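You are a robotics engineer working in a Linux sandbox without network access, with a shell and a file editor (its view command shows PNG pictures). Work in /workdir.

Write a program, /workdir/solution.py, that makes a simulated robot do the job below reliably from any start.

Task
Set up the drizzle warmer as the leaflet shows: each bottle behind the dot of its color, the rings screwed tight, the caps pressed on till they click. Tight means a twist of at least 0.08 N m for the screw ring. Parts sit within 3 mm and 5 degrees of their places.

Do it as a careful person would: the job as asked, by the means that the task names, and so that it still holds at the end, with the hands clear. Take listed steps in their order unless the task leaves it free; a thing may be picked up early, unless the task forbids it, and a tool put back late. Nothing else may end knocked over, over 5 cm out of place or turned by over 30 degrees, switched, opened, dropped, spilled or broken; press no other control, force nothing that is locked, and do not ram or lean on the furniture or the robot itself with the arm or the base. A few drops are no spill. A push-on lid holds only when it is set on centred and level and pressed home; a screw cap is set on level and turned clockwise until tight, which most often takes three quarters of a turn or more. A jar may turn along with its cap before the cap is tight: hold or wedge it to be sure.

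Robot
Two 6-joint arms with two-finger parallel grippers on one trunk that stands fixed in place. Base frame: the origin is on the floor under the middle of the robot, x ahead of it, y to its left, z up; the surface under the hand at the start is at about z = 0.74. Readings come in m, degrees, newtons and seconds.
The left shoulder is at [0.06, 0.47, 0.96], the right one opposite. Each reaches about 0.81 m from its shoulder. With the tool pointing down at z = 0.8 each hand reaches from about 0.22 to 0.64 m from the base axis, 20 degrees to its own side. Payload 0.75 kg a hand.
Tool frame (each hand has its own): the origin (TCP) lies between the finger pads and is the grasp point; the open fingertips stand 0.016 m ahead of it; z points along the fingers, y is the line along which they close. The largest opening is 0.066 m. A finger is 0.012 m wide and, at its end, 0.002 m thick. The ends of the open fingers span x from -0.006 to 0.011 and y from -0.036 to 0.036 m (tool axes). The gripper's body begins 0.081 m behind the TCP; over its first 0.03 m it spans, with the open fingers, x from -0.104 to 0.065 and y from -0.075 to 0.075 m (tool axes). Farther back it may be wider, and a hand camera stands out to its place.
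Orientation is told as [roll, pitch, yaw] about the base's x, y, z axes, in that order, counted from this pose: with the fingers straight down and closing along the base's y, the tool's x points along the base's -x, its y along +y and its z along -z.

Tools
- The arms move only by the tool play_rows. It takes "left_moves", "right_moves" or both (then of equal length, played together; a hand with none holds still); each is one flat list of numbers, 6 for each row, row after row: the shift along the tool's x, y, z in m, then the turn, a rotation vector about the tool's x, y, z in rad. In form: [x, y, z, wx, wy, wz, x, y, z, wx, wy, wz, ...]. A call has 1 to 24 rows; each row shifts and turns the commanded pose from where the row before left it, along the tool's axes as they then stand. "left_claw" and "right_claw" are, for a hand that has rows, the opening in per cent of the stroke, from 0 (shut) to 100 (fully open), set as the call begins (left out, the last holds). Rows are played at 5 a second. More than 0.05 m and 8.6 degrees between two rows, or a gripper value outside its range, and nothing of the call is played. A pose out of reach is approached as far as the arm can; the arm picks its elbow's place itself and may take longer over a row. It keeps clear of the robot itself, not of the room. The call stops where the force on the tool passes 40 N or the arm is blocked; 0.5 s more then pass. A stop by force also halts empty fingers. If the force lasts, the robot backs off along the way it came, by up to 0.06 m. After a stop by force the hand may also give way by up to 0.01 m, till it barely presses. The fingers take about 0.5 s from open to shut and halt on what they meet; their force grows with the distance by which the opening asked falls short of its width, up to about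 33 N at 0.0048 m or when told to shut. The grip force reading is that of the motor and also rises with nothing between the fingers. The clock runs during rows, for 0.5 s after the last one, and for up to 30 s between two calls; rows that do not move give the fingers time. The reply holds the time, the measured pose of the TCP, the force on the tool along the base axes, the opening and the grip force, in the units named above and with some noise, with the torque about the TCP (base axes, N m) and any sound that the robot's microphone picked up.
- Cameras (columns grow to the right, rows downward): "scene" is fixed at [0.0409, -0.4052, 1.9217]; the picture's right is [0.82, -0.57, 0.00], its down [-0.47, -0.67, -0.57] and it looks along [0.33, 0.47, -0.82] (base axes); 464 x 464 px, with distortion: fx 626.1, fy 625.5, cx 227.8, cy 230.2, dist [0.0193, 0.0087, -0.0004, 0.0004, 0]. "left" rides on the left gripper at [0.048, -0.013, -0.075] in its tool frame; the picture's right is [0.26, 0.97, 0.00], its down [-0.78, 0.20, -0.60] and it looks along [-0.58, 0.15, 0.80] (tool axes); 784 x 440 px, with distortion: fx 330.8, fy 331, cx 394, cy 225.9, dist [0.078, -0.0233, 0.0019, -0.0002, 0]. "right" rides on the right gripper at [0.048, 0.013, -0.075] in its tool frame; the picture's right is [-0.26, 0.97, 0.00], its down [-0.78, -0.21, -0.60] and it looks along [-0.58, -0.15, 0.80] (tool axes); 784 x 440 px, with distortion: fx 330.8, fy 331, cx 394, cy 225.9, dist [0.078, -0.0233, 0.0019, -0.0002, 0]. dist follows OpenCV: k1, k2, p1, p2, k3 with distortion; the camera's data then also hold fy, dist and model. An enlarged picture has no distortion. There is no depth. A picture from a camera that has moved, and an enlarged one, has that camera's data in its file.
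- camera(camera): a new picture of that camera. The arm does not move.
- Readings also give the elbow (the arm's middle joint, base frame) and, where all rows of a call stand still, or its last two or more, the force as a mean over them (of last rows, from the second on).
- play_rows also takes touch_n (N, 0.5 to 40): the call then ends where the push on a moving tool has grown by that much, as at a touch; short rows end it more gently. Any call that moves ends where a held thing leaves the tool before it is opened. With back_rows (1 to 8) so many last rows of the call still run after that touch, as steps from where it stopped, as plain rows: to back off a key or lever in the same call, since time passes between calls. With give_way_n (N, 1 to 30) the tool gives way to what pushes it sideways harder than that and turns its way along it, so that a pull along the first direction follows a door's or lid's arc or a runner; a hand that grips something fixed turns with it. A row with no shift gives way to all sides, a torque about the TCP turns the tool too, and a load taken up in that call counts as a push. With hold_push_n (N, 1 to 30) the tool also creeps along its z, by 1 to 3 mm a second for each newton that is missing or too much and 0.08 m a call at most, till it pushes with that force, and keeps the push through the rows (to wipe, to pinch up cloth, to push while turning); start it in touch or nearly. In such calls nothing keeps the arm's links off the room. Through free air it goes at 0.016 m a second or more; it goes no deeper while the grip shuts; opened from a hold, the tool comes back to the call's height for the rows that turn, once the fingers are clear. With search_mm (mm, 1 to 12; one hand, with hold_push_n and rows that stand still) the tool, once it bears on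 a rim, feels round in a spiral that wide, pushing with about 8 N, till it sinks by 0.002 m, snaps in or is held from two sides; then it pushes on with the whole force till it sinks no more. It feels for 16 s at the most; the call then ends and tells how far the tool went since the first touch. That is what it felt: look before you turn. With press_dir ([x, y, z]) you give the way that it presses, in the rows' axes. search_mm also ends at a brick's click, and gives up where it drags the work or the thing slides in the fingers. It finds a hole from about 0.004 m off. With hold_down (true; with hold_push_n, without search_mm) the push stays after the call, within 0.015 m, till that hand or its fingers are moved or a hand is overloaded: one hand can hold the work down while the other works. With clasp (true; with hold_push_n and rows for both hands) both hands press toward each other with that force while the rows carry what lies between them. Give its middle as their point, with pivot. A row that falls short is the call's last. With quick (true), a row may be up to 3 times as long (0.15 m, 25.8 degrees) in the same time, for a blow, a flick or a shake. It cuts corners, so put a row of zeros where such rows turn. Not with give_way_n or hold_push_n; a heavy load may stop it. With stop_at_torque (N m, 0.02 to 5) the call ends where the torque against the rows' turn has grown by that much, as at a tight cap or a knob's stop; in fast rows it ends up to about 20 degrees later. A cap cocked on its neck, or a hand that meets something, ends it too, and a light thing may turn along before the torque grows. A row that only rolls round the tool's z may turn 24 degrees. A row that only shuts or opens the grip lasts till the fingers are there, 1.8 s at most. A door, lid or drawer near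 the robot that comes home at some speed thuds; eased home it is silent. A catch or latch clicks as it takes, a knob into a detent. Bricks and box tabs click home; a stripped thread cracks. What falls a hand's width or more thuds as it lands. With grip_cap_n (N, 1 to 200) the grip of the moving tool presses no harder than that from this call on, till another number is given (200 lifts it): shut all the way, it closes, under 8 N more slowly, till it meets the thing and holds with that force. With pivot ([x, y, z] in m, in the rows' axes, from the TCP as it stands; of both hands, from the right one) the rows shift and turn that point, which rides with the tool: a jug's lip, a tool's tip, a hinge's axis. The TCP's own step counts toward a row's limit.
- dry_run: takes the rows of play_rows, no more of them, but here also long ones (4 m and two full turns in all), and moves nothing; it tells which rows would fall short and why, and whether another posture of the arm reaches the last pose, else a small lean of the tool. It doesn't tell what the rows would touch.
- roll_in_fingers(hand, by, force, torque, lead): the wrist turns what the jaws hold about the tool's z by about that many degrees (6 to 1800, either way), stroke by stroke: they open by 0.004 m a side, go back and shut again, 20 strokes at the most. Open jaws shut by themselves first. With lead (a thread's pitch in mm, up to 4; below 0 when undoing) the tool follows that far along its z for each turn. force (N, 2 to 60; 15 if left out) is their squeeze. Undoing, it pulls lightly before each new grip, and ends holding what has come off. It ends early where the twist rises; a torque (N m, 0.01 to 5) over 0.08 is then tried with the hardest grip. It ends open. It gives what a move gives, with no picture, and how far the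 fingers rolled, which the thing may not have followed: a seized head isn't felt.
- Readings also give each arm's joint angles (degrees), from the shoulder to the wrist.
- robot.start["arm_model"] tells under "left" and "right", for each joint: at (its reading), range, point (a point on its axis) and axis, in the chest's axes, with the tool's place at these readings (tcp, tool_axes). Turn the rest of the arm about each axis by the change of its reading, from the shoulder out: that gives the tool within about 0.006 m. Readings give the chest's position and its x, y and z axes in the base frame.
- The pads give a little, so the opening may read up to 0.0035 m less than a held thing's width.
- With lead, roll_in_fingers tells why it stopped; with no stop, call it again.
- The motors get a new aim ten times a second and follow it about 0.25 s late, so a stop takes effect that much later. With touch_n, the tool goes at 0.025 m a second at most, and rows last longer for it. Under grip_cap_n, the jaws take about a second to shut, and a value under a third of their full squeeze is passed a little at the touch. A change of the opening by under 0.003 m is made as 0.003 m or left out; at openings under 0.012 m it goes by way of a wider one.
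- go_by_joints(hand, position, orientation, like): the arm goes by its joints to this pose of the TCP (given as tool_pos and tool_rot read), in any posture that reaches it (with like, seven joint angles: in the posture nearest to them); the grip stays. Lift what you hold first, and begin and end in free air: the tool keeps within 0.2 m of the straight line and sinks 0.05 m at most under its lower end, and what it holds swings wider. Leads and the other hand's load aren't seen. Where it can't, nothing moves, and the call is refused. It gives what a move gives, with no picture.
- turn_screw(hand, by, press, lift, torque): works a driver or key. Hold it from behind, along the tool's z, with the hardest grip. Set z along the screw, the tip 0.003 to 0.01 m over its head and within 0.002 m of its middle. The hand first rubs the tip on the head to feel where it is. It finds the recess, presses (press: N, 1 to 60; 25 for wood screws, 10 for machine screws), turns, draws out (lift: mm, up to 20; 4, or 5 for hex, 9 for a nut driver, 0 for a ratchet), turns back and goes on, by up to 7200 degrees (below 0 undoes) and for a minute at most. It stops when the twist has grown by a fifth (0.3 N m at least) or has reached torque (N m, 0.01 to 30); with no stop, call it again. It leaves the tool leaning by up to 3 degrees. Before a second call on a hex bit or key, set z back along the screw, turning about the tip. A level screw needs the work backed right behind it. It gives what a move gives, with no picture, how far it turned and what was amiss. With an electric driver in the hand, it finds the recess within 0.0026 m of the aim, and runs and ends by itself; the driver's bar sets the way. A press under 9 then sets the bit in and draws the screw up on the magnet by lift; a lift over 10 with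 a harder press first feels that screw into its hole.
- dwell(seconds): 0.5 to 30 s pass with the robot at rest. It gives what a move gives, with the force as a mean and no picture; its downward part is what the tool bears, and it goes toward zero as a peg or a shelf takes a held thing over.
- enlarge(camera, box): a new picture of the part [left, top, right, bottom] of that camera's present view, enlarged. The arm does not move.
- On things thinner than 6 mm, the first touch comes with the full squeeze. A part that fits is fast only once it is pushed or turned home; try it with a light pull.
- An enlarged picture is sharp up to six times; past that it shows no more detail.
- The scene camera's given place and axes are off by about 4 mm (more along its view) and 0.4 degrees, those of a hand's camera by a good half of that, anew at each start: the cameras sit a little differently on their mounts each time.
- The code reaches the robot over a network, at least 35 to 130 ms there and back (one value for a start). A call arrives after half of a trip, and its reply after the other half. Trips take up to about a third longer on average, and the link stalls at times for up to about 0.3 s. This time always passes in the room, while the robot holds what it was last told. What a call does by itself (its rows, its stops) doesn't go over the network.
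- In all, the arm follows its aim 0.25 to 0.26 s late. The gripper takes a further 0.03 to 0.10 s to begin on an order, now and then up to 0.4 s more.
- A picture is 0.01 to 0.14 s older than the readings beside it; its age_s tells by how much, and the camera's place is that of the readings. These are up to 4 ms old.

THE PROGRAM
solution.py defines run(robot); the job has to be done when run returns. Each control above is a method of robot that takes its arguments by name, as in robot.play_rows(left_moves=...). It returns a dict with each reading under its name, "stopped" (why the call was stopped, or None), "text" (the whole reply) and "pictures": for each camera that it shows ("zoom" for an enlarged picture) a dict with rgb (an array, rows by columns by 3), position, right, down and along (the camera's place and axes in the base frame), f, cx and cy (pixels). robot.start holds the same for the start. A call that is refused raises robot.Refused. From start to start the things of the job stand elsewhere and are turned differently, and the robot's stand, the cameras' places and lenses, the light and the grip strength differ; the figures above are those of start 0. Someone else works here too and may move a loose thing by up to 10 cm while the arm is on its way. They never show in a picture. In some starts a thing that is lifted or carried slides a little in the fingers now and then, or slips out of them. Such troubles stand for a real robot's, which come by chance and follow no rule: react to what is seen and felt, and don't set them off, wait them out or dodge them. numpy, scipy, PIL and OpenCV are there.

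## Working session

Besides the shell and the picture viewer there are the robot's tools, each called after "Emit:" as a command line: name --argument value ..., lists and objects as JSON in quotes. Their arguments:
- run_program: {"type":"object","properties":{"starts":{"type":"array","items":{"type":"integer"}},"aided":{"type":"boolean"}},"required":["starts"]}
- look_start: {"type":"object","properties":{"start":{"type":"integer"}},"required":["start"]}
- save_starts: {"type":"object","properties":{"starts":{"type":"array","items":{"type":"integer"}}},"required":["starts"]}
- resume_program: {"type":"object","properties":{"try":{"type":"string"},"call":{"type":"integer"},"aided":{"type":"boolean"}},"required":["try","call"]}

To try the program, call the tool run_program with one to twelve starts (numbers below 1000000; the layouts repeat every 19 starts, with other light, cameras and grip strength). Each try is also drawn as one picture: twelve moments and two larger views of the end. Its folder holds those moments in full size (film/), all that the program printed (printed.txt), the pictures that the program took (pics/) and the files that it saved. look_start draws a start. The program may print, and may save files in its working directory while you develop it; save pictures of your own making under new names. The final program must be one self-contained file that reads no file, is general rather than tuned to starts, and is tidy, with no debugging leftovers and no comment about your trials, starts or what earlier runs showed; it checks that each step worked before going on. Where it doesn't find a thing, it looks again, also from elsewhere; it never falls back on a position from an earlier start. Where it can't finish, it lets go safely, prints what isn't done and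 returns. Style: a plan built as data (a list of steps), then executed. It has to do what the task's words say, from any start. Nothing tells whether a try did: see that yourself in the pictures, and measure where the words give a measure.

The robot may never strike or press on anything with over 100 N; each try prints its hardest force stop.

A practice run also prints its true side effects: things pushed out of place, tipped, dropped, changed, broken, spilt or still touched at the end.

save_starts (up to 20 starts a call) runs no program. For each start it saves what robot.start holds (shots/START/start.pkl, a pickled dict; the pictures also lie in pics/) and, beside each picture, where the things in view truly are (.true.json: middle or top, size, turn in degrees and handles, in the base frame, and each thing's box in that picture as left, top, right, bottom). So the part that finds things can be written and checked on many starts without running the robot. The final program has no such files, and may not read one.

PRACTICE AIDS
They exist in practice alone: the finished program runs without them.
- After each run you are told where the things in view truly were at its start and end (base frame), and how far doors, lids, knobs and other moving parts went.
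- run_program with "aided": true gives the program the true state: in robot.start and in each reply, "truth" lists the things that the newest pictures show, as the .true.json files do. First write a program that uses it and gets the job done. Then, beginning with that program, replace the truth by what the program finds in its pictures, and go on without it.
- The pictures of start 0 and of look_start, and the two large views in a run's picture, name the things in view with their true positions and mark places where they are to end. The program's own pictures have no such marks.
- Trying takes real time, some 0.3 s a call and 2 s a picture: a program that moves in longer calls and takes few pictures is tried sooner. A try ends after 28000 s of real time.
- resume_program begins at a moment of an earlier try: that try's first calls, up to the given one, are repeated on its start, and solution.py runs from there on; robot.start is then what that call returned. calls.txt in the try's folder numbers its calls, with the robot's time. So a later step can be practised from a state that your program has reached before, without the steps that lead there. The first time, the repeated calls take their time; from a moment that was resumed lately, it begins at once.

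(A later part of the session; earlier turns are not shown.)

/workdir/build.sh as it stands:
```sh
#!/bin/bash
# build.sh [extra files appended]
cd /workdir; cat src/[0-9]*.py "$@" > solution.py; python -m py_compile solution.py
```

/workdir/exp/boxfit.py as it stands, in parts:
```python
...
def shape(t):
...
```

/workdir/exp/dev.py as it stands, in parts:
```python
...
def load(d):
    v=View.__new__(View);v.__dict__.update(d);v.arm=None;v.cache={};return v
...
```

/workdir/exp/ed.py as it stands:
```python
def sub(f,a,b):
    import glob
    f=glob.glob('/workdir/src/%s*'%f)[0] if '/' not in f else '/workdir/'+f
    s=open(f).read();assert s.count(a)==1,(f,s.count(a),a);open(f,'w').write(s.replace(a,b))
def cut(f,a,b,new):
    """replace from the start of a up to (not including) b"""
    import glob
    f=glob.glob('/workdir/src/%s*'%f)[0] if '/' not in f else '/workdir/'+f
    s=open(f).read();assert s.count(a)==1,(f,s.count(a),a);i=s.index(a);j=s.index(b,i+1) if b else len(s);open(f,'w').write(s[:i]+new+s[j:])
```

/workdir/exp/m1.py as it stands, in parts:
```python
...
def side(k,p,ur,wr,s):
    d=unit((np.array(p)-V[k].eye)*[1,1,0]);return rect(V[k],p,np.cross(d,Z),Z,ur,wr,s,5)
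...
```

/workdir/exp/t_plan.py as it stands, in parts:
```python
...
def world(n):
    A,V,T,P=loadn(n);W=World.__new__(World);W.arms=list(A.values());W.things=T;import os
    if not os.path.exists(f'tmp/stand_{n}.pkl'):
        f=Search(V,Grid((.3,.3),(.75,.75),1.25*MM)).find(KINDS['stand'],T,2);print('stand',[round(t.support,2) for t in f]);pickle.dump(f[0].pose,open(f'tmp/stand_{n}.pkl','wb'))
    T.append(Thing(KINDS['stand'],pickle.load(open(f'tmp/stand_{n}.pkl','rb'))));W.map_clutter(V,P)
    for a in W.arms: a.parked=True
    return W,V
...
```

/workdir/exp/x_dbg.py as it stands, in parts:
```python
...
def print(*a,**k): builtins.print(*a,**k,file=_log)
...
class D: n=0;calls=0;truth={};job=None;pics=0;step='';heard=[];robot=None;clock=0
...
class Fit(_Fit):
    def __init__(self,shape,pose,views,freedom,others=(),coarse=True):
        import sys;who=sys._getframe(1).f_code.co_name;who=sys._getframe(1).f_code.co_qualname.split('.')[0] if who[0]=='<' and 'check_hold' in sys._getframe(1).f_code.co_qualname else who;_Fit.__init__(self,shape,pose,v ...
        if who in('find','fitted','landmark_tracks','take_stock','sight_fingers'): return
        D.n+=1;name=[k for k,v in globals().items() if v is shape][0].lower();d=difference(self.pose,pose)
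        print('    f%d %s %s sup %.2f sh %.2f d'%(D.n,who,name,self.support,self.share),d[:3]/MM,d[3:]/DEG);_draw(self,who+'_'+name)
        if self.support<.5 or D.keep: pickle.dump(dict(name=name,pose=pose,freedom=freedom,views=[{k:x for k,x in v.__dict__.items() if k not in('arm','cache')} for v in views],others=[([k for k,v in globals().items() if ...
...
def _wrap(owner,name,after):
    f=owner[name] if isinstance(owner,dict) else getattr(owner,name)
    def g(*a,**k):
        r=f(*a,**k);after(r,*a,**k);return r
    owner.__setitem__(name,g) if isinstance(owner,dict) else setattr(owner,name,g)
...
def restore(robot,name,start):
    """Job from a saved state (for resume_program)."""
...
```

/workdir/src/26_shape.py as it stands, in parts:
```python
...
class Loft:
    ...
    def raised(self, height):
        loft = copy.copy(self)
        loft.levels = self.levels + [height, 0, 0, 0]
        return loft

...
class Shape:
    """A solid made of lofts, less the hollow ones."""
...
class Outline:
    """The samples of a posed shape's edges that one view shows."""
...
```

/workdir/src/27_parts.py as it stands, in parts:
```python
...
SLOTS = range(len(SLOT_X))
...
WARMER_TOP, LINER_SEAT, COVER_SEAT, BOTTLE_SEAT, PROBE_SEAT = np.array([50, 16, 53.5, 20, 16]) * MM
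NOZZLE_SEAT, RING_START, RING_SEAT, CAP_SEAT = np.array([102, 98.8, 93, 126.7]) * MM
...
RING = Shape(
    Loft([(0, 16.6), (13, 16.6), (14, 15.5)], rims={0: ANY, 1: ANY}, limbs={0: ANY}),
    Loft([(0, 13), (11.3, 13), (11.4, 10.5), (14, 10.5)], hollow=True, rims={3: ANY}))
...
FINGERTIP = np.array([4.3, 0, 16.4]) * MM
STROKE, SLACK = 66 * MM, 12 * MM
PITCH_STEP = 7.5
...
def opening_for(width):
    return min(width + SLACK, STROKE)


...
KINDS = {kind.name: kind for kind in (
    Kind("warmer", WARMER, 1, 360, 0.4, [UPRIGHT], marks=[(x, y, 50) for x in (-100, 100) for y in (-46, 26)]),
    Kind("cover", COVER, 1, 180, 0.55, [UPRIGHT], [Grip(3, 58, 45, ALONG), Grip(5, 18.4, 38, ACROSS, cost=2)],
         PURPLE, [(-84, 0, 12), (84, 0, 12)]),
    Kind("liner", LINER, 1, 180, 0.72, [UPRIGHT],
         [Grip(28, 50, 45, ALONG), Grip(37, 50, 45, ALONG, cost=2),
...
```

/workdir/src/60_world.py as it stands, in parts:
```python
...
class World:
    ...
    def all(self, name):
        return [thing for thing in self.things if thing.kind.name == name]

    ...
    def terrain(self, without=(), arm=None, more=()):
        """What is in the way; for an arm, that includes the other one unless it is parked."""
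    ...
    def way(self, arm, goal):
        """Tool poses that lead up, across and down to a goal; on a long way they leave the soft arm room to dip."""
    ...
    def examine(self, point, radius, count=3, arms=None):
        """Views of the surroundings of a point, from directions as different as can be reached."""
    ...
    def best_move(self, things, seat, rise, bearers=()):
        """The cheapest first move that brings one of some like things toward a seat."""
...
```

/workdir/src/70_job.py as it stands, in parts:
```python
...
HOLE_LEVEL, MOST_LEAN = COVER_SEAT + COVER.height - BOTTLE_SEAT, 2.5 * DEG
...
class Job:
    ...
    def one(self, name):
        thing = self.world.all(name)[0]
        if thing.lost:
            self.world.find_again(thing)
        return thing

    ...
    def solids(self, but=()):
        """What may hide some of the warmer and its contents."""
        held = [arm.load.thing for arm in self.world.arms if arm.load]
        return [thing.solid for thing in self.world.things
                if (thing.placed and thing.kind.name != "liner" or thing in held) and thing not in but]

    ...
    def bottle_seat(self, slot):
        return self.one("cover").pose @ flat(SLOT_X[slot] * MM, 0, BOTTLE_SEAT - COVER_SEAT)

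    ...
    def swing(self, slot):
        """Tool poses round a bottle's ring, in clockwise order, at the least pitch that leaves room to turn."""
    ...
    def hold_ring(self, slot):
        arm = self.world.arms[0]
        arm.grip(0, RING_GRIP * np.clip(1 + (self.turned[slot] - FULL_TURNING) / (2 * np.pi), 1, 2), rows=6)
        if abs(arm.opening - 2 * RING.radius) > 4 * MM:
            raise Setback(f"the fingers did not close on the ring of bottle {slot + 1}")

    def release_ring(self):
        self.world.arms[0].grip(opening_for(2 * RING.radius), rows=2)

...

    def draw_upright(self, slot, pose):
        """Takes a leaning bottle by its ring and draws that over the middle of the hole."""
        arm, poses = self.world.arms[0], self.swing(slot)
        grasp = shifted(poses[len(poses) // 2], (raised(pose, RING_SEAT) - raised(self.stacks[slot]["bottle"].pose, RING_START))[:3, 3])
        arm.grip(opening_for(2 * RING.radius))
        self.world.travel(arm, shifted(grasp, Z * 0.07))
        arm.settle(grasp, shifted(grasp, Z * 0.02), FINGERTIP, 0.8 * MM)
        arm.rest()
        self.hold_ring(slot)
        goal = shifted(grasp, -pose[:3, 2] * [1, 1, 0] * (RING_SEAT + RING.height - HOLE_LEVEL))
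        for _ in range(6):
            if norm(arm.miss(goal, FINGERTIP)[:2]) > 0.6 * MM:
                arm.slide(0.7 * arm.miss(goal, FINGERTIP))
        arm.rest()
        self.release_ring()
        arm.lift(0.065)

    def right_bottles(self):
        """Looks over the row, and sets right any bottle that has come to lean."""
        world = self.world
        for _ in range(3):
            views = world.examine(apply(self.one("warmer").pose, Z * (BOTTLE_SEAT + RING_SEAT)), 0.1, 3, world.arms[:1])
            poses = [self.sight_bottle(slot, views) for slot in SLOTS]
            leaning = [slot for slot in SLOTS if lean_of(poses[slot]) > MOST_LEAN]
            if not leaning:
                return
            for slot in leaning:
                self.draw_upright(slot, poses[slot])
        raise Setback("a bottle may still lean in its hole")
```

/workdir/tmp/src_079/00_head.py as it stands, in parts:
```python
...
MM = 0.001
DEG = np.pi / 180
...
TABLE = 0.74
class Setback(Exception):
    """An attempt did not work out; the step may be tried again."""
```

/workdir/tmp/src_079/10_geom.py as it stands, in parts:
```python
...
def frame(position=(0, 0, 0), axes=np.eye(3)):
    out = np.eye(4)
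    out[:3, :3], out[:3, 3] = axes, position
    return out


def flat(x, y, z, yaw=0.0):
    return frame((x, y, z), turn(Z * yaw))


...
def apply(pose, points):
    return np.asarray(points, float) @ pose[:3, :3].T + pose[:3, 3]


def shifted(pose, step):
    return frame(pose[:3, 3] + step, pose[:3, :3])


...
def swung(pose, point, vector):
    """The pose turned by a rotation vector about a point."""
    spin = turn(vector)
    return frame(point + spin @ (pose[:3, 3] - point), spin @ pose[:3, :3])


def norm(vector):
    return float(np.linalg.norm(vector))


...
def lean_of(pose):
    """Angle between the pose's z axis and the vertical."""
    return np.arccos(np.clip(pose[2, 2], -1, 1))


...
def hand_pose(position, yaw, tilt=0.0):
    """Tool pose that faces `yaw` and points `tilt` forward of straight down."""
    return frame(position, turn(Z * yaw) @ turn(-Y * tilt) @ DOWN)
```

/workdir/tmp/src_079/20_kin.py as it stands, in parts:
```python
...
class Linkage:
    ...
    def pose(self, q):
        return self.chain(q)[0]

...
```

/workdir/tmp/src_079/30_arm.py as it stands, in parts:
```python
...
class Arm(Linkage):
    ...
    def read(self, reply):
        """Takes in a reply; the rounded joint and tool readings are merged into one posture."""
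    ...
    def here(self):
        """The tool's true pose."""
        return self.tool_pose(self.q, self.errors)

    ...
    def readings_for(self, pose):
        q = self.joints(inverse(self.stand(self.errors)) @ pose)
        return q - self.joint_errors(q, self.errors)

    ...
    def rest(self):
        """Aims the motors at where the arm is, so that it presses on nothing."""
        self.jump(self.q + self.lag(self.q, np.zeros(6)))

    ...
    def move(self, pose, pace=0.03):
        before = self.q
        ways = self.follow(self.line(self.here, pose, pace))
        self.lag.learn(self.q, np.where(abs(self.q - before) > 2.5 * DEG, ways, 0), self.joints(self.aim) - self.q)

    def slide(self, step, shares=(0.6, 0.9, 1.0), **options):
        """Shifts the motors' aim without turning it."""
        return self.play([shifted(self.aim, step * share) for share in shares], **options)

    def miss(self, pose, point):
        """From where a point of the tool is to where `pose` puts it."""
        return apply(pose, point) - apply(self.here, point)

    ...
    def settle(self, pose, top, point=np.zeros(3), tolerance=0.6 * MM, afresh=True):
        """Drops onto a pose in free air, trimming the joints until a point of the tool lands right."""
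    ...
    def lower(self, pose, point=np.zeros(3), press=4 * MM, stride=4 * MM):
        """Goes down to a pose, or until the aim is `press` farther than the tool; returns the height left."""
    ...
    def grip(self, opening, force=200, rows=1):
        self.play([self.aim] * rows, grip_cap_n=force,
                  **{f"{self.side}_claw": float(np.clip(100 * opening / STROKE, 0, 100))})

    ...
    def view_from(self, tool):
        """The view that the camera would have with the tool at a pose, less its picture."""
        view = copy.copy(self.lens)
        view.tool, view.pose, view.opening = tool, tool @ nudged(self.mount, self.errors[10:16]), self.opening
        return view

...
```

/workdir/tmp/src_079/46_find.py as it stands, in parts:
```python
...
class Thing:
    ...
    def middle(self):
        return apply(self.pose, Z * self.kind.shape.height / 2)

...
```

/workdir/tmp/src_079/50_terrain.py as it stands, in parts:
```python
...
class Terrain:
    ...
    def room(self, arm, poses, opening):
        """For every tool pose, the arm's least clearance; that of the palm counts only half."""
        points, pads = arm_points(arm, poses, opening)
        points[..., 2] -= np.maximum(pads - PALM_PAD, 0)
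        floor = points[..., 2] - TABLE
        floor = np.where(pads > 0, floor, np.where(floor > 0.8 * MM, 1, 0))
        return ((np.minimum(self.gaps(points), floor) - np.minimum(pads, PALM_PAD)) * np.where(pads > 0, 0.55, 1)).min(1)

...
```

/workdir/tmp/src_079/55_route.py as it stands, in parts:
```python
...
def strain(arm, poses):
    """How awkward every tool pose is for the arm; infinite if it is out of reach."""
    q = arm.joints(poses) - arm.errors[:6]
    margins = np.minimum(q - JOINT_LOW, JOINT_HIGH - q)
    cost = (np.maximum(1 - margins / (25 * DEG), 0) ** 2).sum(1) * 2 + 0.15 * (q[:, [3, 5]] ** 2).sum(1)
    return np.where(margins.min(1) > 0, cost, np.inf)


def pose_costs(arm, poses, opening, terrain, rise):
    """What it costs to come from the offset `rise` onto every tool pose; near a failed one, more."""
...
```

```bash
cd /workdir && grep '^==' runs/076_start34/log.txt | cut -c1-60; cat > exp/t_lying.py <<'EOF'
import os,sys,time
os.chdir('/workdir/tmp')
exec(open('/workdir/exp/dev.py').read())
P=print
exec(open('/workdir/exp/x_dbg.py').read())
class R: start={};n=0
D.robot=R
folder,call=sys.argv[1],int(sys.argv[2])
job=restore(R,f'/workdir/runs/{folder}/state_{call}.pkl',int(folder.split('start')[1]));w=job.world
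slot=int(sys.argv[3]);b=next(b for b in w.all('bottle') if b.slot==slot);P(b.middle,w.wall)
for spot in eval(sys.argv[4]):
  for yaw in range(0,360,45):
    b.pose=flat(*spot,TABLE,yaw*DEG)@KINDS['bottle'].rests[1];t=time.time();s=''
    for hop in range(4):
        m=w.best_move([b],job.bottle_seat(slot),.06)
        s+=' | %s w%.0f p%.0f c%.1f'%(m.arm.side[0],m.hold.grip.width/MM,m.hold.pitch/DEG,m.cost)
        if m.station is None or not np.isfinite(m.cost): break
        b.pose=m.station;s+=' ->%.2f %.2f lean%.0f tgt%.0f'%(*b.middle[:2],lean_of(b.pose)/DEG,lean_of(m.target)/DEG)
    P(spot,yaw,s,'%.1fs'%(time.time()-t))
EOF
c=$(grep '^== 7' runs/076_start34/log.txt | head -1 | sed 's/.*call \([0-9]*\).*/\1/'); python exp/t_lying.py 076_start34 $c 2 "[(0.431,0.564),(0.3,0.36)]"
```

```text
== 0 look over the table call 0 t 0 cpu 1 mem 110
== 1 parts behind the warmer to the front call 100 t 142 cpu
== 2 liner into the well call 100 t 142 cpu 73 mem 277
== 3 cover onto the liner call 142 t 197 cpu 75 mem 267
== 4 parts behind the bottles to the front call 193 t 252 cp
== 5 bottle behind dot 1 call 193 t 252 cpu 80 mem 317
== 6 bottle behind dot 2 call 250 t 316 cpu 82 mem 307
== 7 bottle behind dot 3 call 303 t 376 cpu 84 mem 269
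== 8 bottle behind dot 4 call 358 t 439 cpu 87 mem 265
[ 0.5  0.5  0.8] 0.6475000000000001
(0.431, 0.564) 0  | l w36 p52 c16.8 ->0.46 0.05 lean0 tgt0 | l w24 p30 c3.7 1.5s
(0.431, 0.564) 45  | l w36 p-90 c15.0 ->0.45 0.19 lean90 tgt90 | l w24 p-38 c9.1 2.5s
(0.431, 0.564) 90  | l w36 p-98 c13.7 ->0.45 0.19 lean90 tgt90 | l w24 p-38 c9.1 2.9s
(0.431, 0.564) 135  | l w36 p-98 c13.6 ->0.45 0.19 lean90 tgt90 | l w24 p-38 c9.1 2.5s
(0.431, 0.564) 180  | l w24 p45 c16.9 1.3s
(0.431, 0.564) 225  | l w24 p90 c14.6 ->0.38 0.23 lean90 tgt90 | l w24 p-38 c9.1 2.6s
(0.431, 0.564) 270  | l w36 p82 c13.9 ->0.38 0.23 lean90 tgt90 | l w24 p-38 c9.1 2.6s
(0.431, 0.564) 315  | l w24 p-38 c9.7 1.3s
(0.3, 0.36) 0  | l w24 p52 c11.9 ->0.45 -0.01 lean0 tgt0 | l w24 p30 c3.7 1.4s
(0.3, 0.36) 45  | l w24 p90 c13.6 ->0.38 0.23 lean90 tgt90 | l w24 p-38 c9.1 2.6s
(0.3, 0.36) 90  | l w36 p-98 c13.4 ->0.45 0.19 lean90 tgt90 | l w24 p-38 c9.1 2.6s
(0.3, 0.36) 135  | l w36 p-98 c13.3 ->0.45 0.19 lean90 tgt90 | l w24 p-38 c9.1 2.6s
(0.3, 0.36) 180  | l w36 p-90 c13.3 ->0.45 0.19 lean90 tgt90 | l w24 p-38 c9.1 2.6s
(0.3, 0.36) 225  | l w36 p-90 c13.5 ->0.45 0.19 lean90 tgt90 | l w24 p-38 c9.1 2.6s
(0.3, 0.36) 270  | l w24 p-38 c9.7 1.3s
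(0.3, 0.36) 315  | l w24 p-38 c11.0 1.3s
```

```bash
cd /workdir && cat > exp/x_r.py <<'EOF'
D.limit=1700
_wo=work_off
_lift=Arm.lift;_done=set();RNG=[]
def lift(a,h):
    rng=RNG[0]
    if a.load and a.load.thing.kind.name=='bottle' and a.load.thing.slot in RNG[1] and a.load.thing.slot not in _done:
        t=a.load.thing;_done.add(t.slot);_lift(a,12*MM);w=D.job.world
        for _ in range(200):
            ang=rng.uniform(0,2*np.pi);d=np.array([np.cos(ang),np.sin(ang),0]);end=t.middle+d*.125
            goal=swung(a.here,t.pose[:3,3],np.cross(Z,d)*31*DEG)
            if end[0]>.23 and end[1]<w.wall-.02 and np.isfinite(strain(a,goal[None])[0]) and w.terrain().room(a,goal[None],.06)[0]>8*MM: break
        a.move(goal);a.load=None;a.grip(.06,rows=5);t.lost=True;print('    TOPPLED toward %.0f'%(ang/DEG))
        raise Setback('the bottle was let fall')
    _lift(a,h)
Arm.lift=lift
def tilts(): print('    TILTS',[(t['name'][:5],t['tilt'],t['yaw']) for t in D.truth if 'bottle' in t['name']])
_wrap(Job,'sight_bottle',lambda r,j,s,v:(print('    bottle',s,'lean %.1f'%(lean_of(r)/DEG),r[:2,2]/DEG),s==3 and tilts()))
def askew(job,slot,d):
    arm,poses=job.world.arms[0],job.swing(slot)
    grasp=shifted(poses[len(poses)//2],Z*(RING_SEAT-RING_START))
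    arm.grip(opening_for(2*RING.radius));job.world.travel(arm,shifted(grasp,Z*.07));arm.settle(grasp,shifted(grasp,Z*.02),FINGERTIP,1.5*MM);arm.rest();job.hold_ring(slot)
    goal=shifted(grasp,job.one('warmer').pose[:3,:3]@np.r_[d,0]*MM)
    for _ in range(4): arm.slide(.8*arm.miss(goal,FINGERTIP))
    arm.rest();job.release_ring();arm.lift(.065);print('    ASKEW',d)
def work_off(job,plan):
    D.job=job;rng=np.random.default_rng(int(D.robot.start['pictures']['scene']['rgb'].sum()));RNG[:]=[rng,set(rng.permutation(4)[:2])]
    slot=int(rng.integers(4))
    u=_wo(job,plan[:9]+[plan[9+slot],plan[13+slot],plan[17+slot]])
    if u: return u
    for d in [(9*rng.choice([-1,1]),0),(rng.uniform(-5,5),6*rng.choice([-1,1]))]:
        askew(job,slot,d);u+=_wo(job,plan[-1:])
    return u
EOF
python - <<'EOF'
exec(open('/workdir/exp/ed.py').read())
sub('exp/x_dbg.py',"name=[k for k,v in globals().items() if v is shape][0].lower()","name=([k for k,v in globals().items() if v is shape]+['whole'])[0].lower()")
EOF
./build.sh exp/x_dbg.py exp/x_r.py && cat > exp/t_row.py <<'EOF'
import os,sys,time
os.chdir('/workdir/tmp')
exec(open('/workdir/exp/dev.py').read())
P=print
exec(open('/workdir/exp/x_dbg.py').read())
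class R: start={};n=0
D.robot=R
for folder in sys.argv[1:]:
    call=max(int(f.split('_')[-1][:-4]) for f in glob.glob(f'/workdir/runs/{folder}/state_*.pkl'))
    job=restore(R,f'/workdir/runs/{folder}/state_{call}.pkl',int(folder.split('start')[1]));w=job.world;a=w.arms[0];w.arms[1].parked=True
    def travel(arm,goal):
        t=time.time();s=w.way(arm,goal);P('   way',arm.here[:3,3],s[0][2,3].round(3),goal[:3,3],'%.1fs'%(time.time()-t));arm.q=arm.readings_for(goal);arm.opening=STROKE
    w.travel=travel;a.look=lambda *x:a.view_from(a.here)
    views=w.examine(apply(job.one("warmer").pose,Z*(BOTTLE_SEAT+RING_SEAT)),0.1,3,w.arms[:1])
    for slot in SLOTS:
        parts,bottle=job.stacks[slot].values(),job.stacks[slot]['bottle']
        whole=Shape(*[loft.raised((part.pose-bottle.pose)[2,3]) for part in parts for loft in part.kind.shape.lofts if not loft.hollow])
        t=time.time();os_=[Outline(whole,bottle.pose,v,job.solids(parts)+[job.one('warmer').solid]) for v in views]
        P(folder,slot,[(len(o.points),round(o.share,2)) for o in os_],'%.1fs'%(time.time()-t),len(job.swing(slot)))
EOF
python exp/t_row.py 075_start401 075_start414 075_start403
```

```text
   way [ 0.6  0.1  1.0] 0.977 [ 0.5  0.1  0.9] 0.1s
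   way [ 0.5  0.1  0.9] 0.917 [ 0.5  0.2  0.9] 0.1s
   way [ 0.5  0.2  0.9] 0.95 [ 0.6  0.3  0.9] 0.1s
075_start401 0 [(104, np.float64(0.72)), (32, np.float64(0.2)), (154, np.float64(0.77))] 0.1s 19
075_start401 1 [(116, np.float64(0.74)), (131, np.float64(0.84)), (127, np.float64(0.72))] 0.1s 9
075_start401 2 [(136, np.float64(0.81)), (125, np.float64(0.82)), (94, np.float64(0.62))] 0.1s 9
075_start401 3 [(131, np.float64(0.68)), (109, np.float64(0.69)), (92, np.float64(0.64))] 0.1s 10
   way [ 0.6  0.1  0.9] 0.976 [ 0.5  0.1  0.9] 0.1s
   way [ 0.5  0.1  0.9] 0.916 [ 0.5  0.2  0.9] 0.0s
   way [ 0.5  0.2  0.9] 0.949 [ 0.5  0.2  0.9] 0.0s
075_start414 0 [(100, np.float64(0.66)), (23, np.float64(0.15)), (51, np.float64(0.31))] 0.1s 27
075_start414 1 [(132, np.float64(0.82)), (131, np.float64(0.82)), (131, np.float64(0.82))] 0.1s 8
075_start414 2 [(141, np.float64(0.82)), (133, np.float64(0.83)), (128, np.float64(0.83))] 0.1s 5
075_start414 3 [(101, np.float64(0.55)), (109, np.float64(0.68)), (120, np.float64(0.83))] 0.1s 4
   way [ 0.3  0.1  0.8] 0.924 [ 0.5  0.1  0.9] 0.1s
   way [ 0.5  0.1  0.9] 0.949 [ 0.4  0.3  1.0] 0.1s
   way [ 0.4  0.3  1.0] 0.989 [ 0.6  0.4  0.9] 0.1s
075_start403 0 [(96, np.float64(0.65)), (71, np.float64(0.46)), (139, np.float64(0.8))] 0.1s 61
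075_start403 1 [(115, np.float64(0.74)), (120, np.float64(0.82)), (134, np.float64(0.8))] 0.1s 61
075_start403 2 [(133, np.float64(0.8)), (121, np.float64(0.82)), (115, np.float64(0.74))] 0.1s 61
075_start403 3 [(139, np.float64(0.8)), (122, np.float64(0.84)), (99, np.float64(0.67))] 0.1s 61
```

```bash
cd /workdir && python - <<'EOF'
exec(open('exp/ed.py').read())
cut('70','''    def draw_upright(self''','''        for _ in range(6):
            if norm(arm.miss(goal, FINGERTIP)[:2])''','''    def draw_ring(self, slot, pose, step):
        """Takes the ring of a bottle that has this pose, and draws it aside by a step."""
        world, arm = self.world, self.world.arms[0]
        centre, opening = apply(pose, Z * (RING_SEAT + RING.height / 2)), opening_for(2 * RING.radius)
        poses = np.array([hand_pose(centre, yaw * DEG, pitch * DEG) @ frame(4 * MM * Z - FINGERTIP)
                          for yaw in ALL_ROUND for pitch in np.arange(7) * PITCH_STEP])
        costs = pose_costs(arm, poses, opening, world.terrain(list(self.stacks[slot].values())), Z * 0.03)
        if not np.isfinite(costs.min()):
            raise Setback(f"the fingers cannot reach the ring of bottle {slot + 1}")
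        grasp = poses[costs.argmin()]
        arm.grip(opening)
        world.travel(arm, shifted(grasp, Z * 0.07))
        arm.settle(grasp, shifted(grasp, Z * 0.02), FINGERTIP, 0.8 * MM)
        arm.rest()
        self.hold_ring(slot)
        goal = shifted(grasp, step)
''')
sub('70','''                self.draw_upright(slot, poses[slot])''','''                self.draw_ring(slot, poses[slot], poses[slot][:3, 2] * [-1, -1, 0] * (RING_SEAT + RING.height - HOLE_LEVEL))''')
cut('exp/x_r.py','def askew(','def work_off','''def askew(job,slot,d):
    job.draw_ring(slot,job.stacks[slot]['bottle'].pose,job.one('warmer').pose[:3,:3]@np.r_[d,0]*MM);print('    ASKEW',d)
''')
EOF
./build.sh exp/x_dbg.py exp/x_r.py
```

```text
(no output)
```

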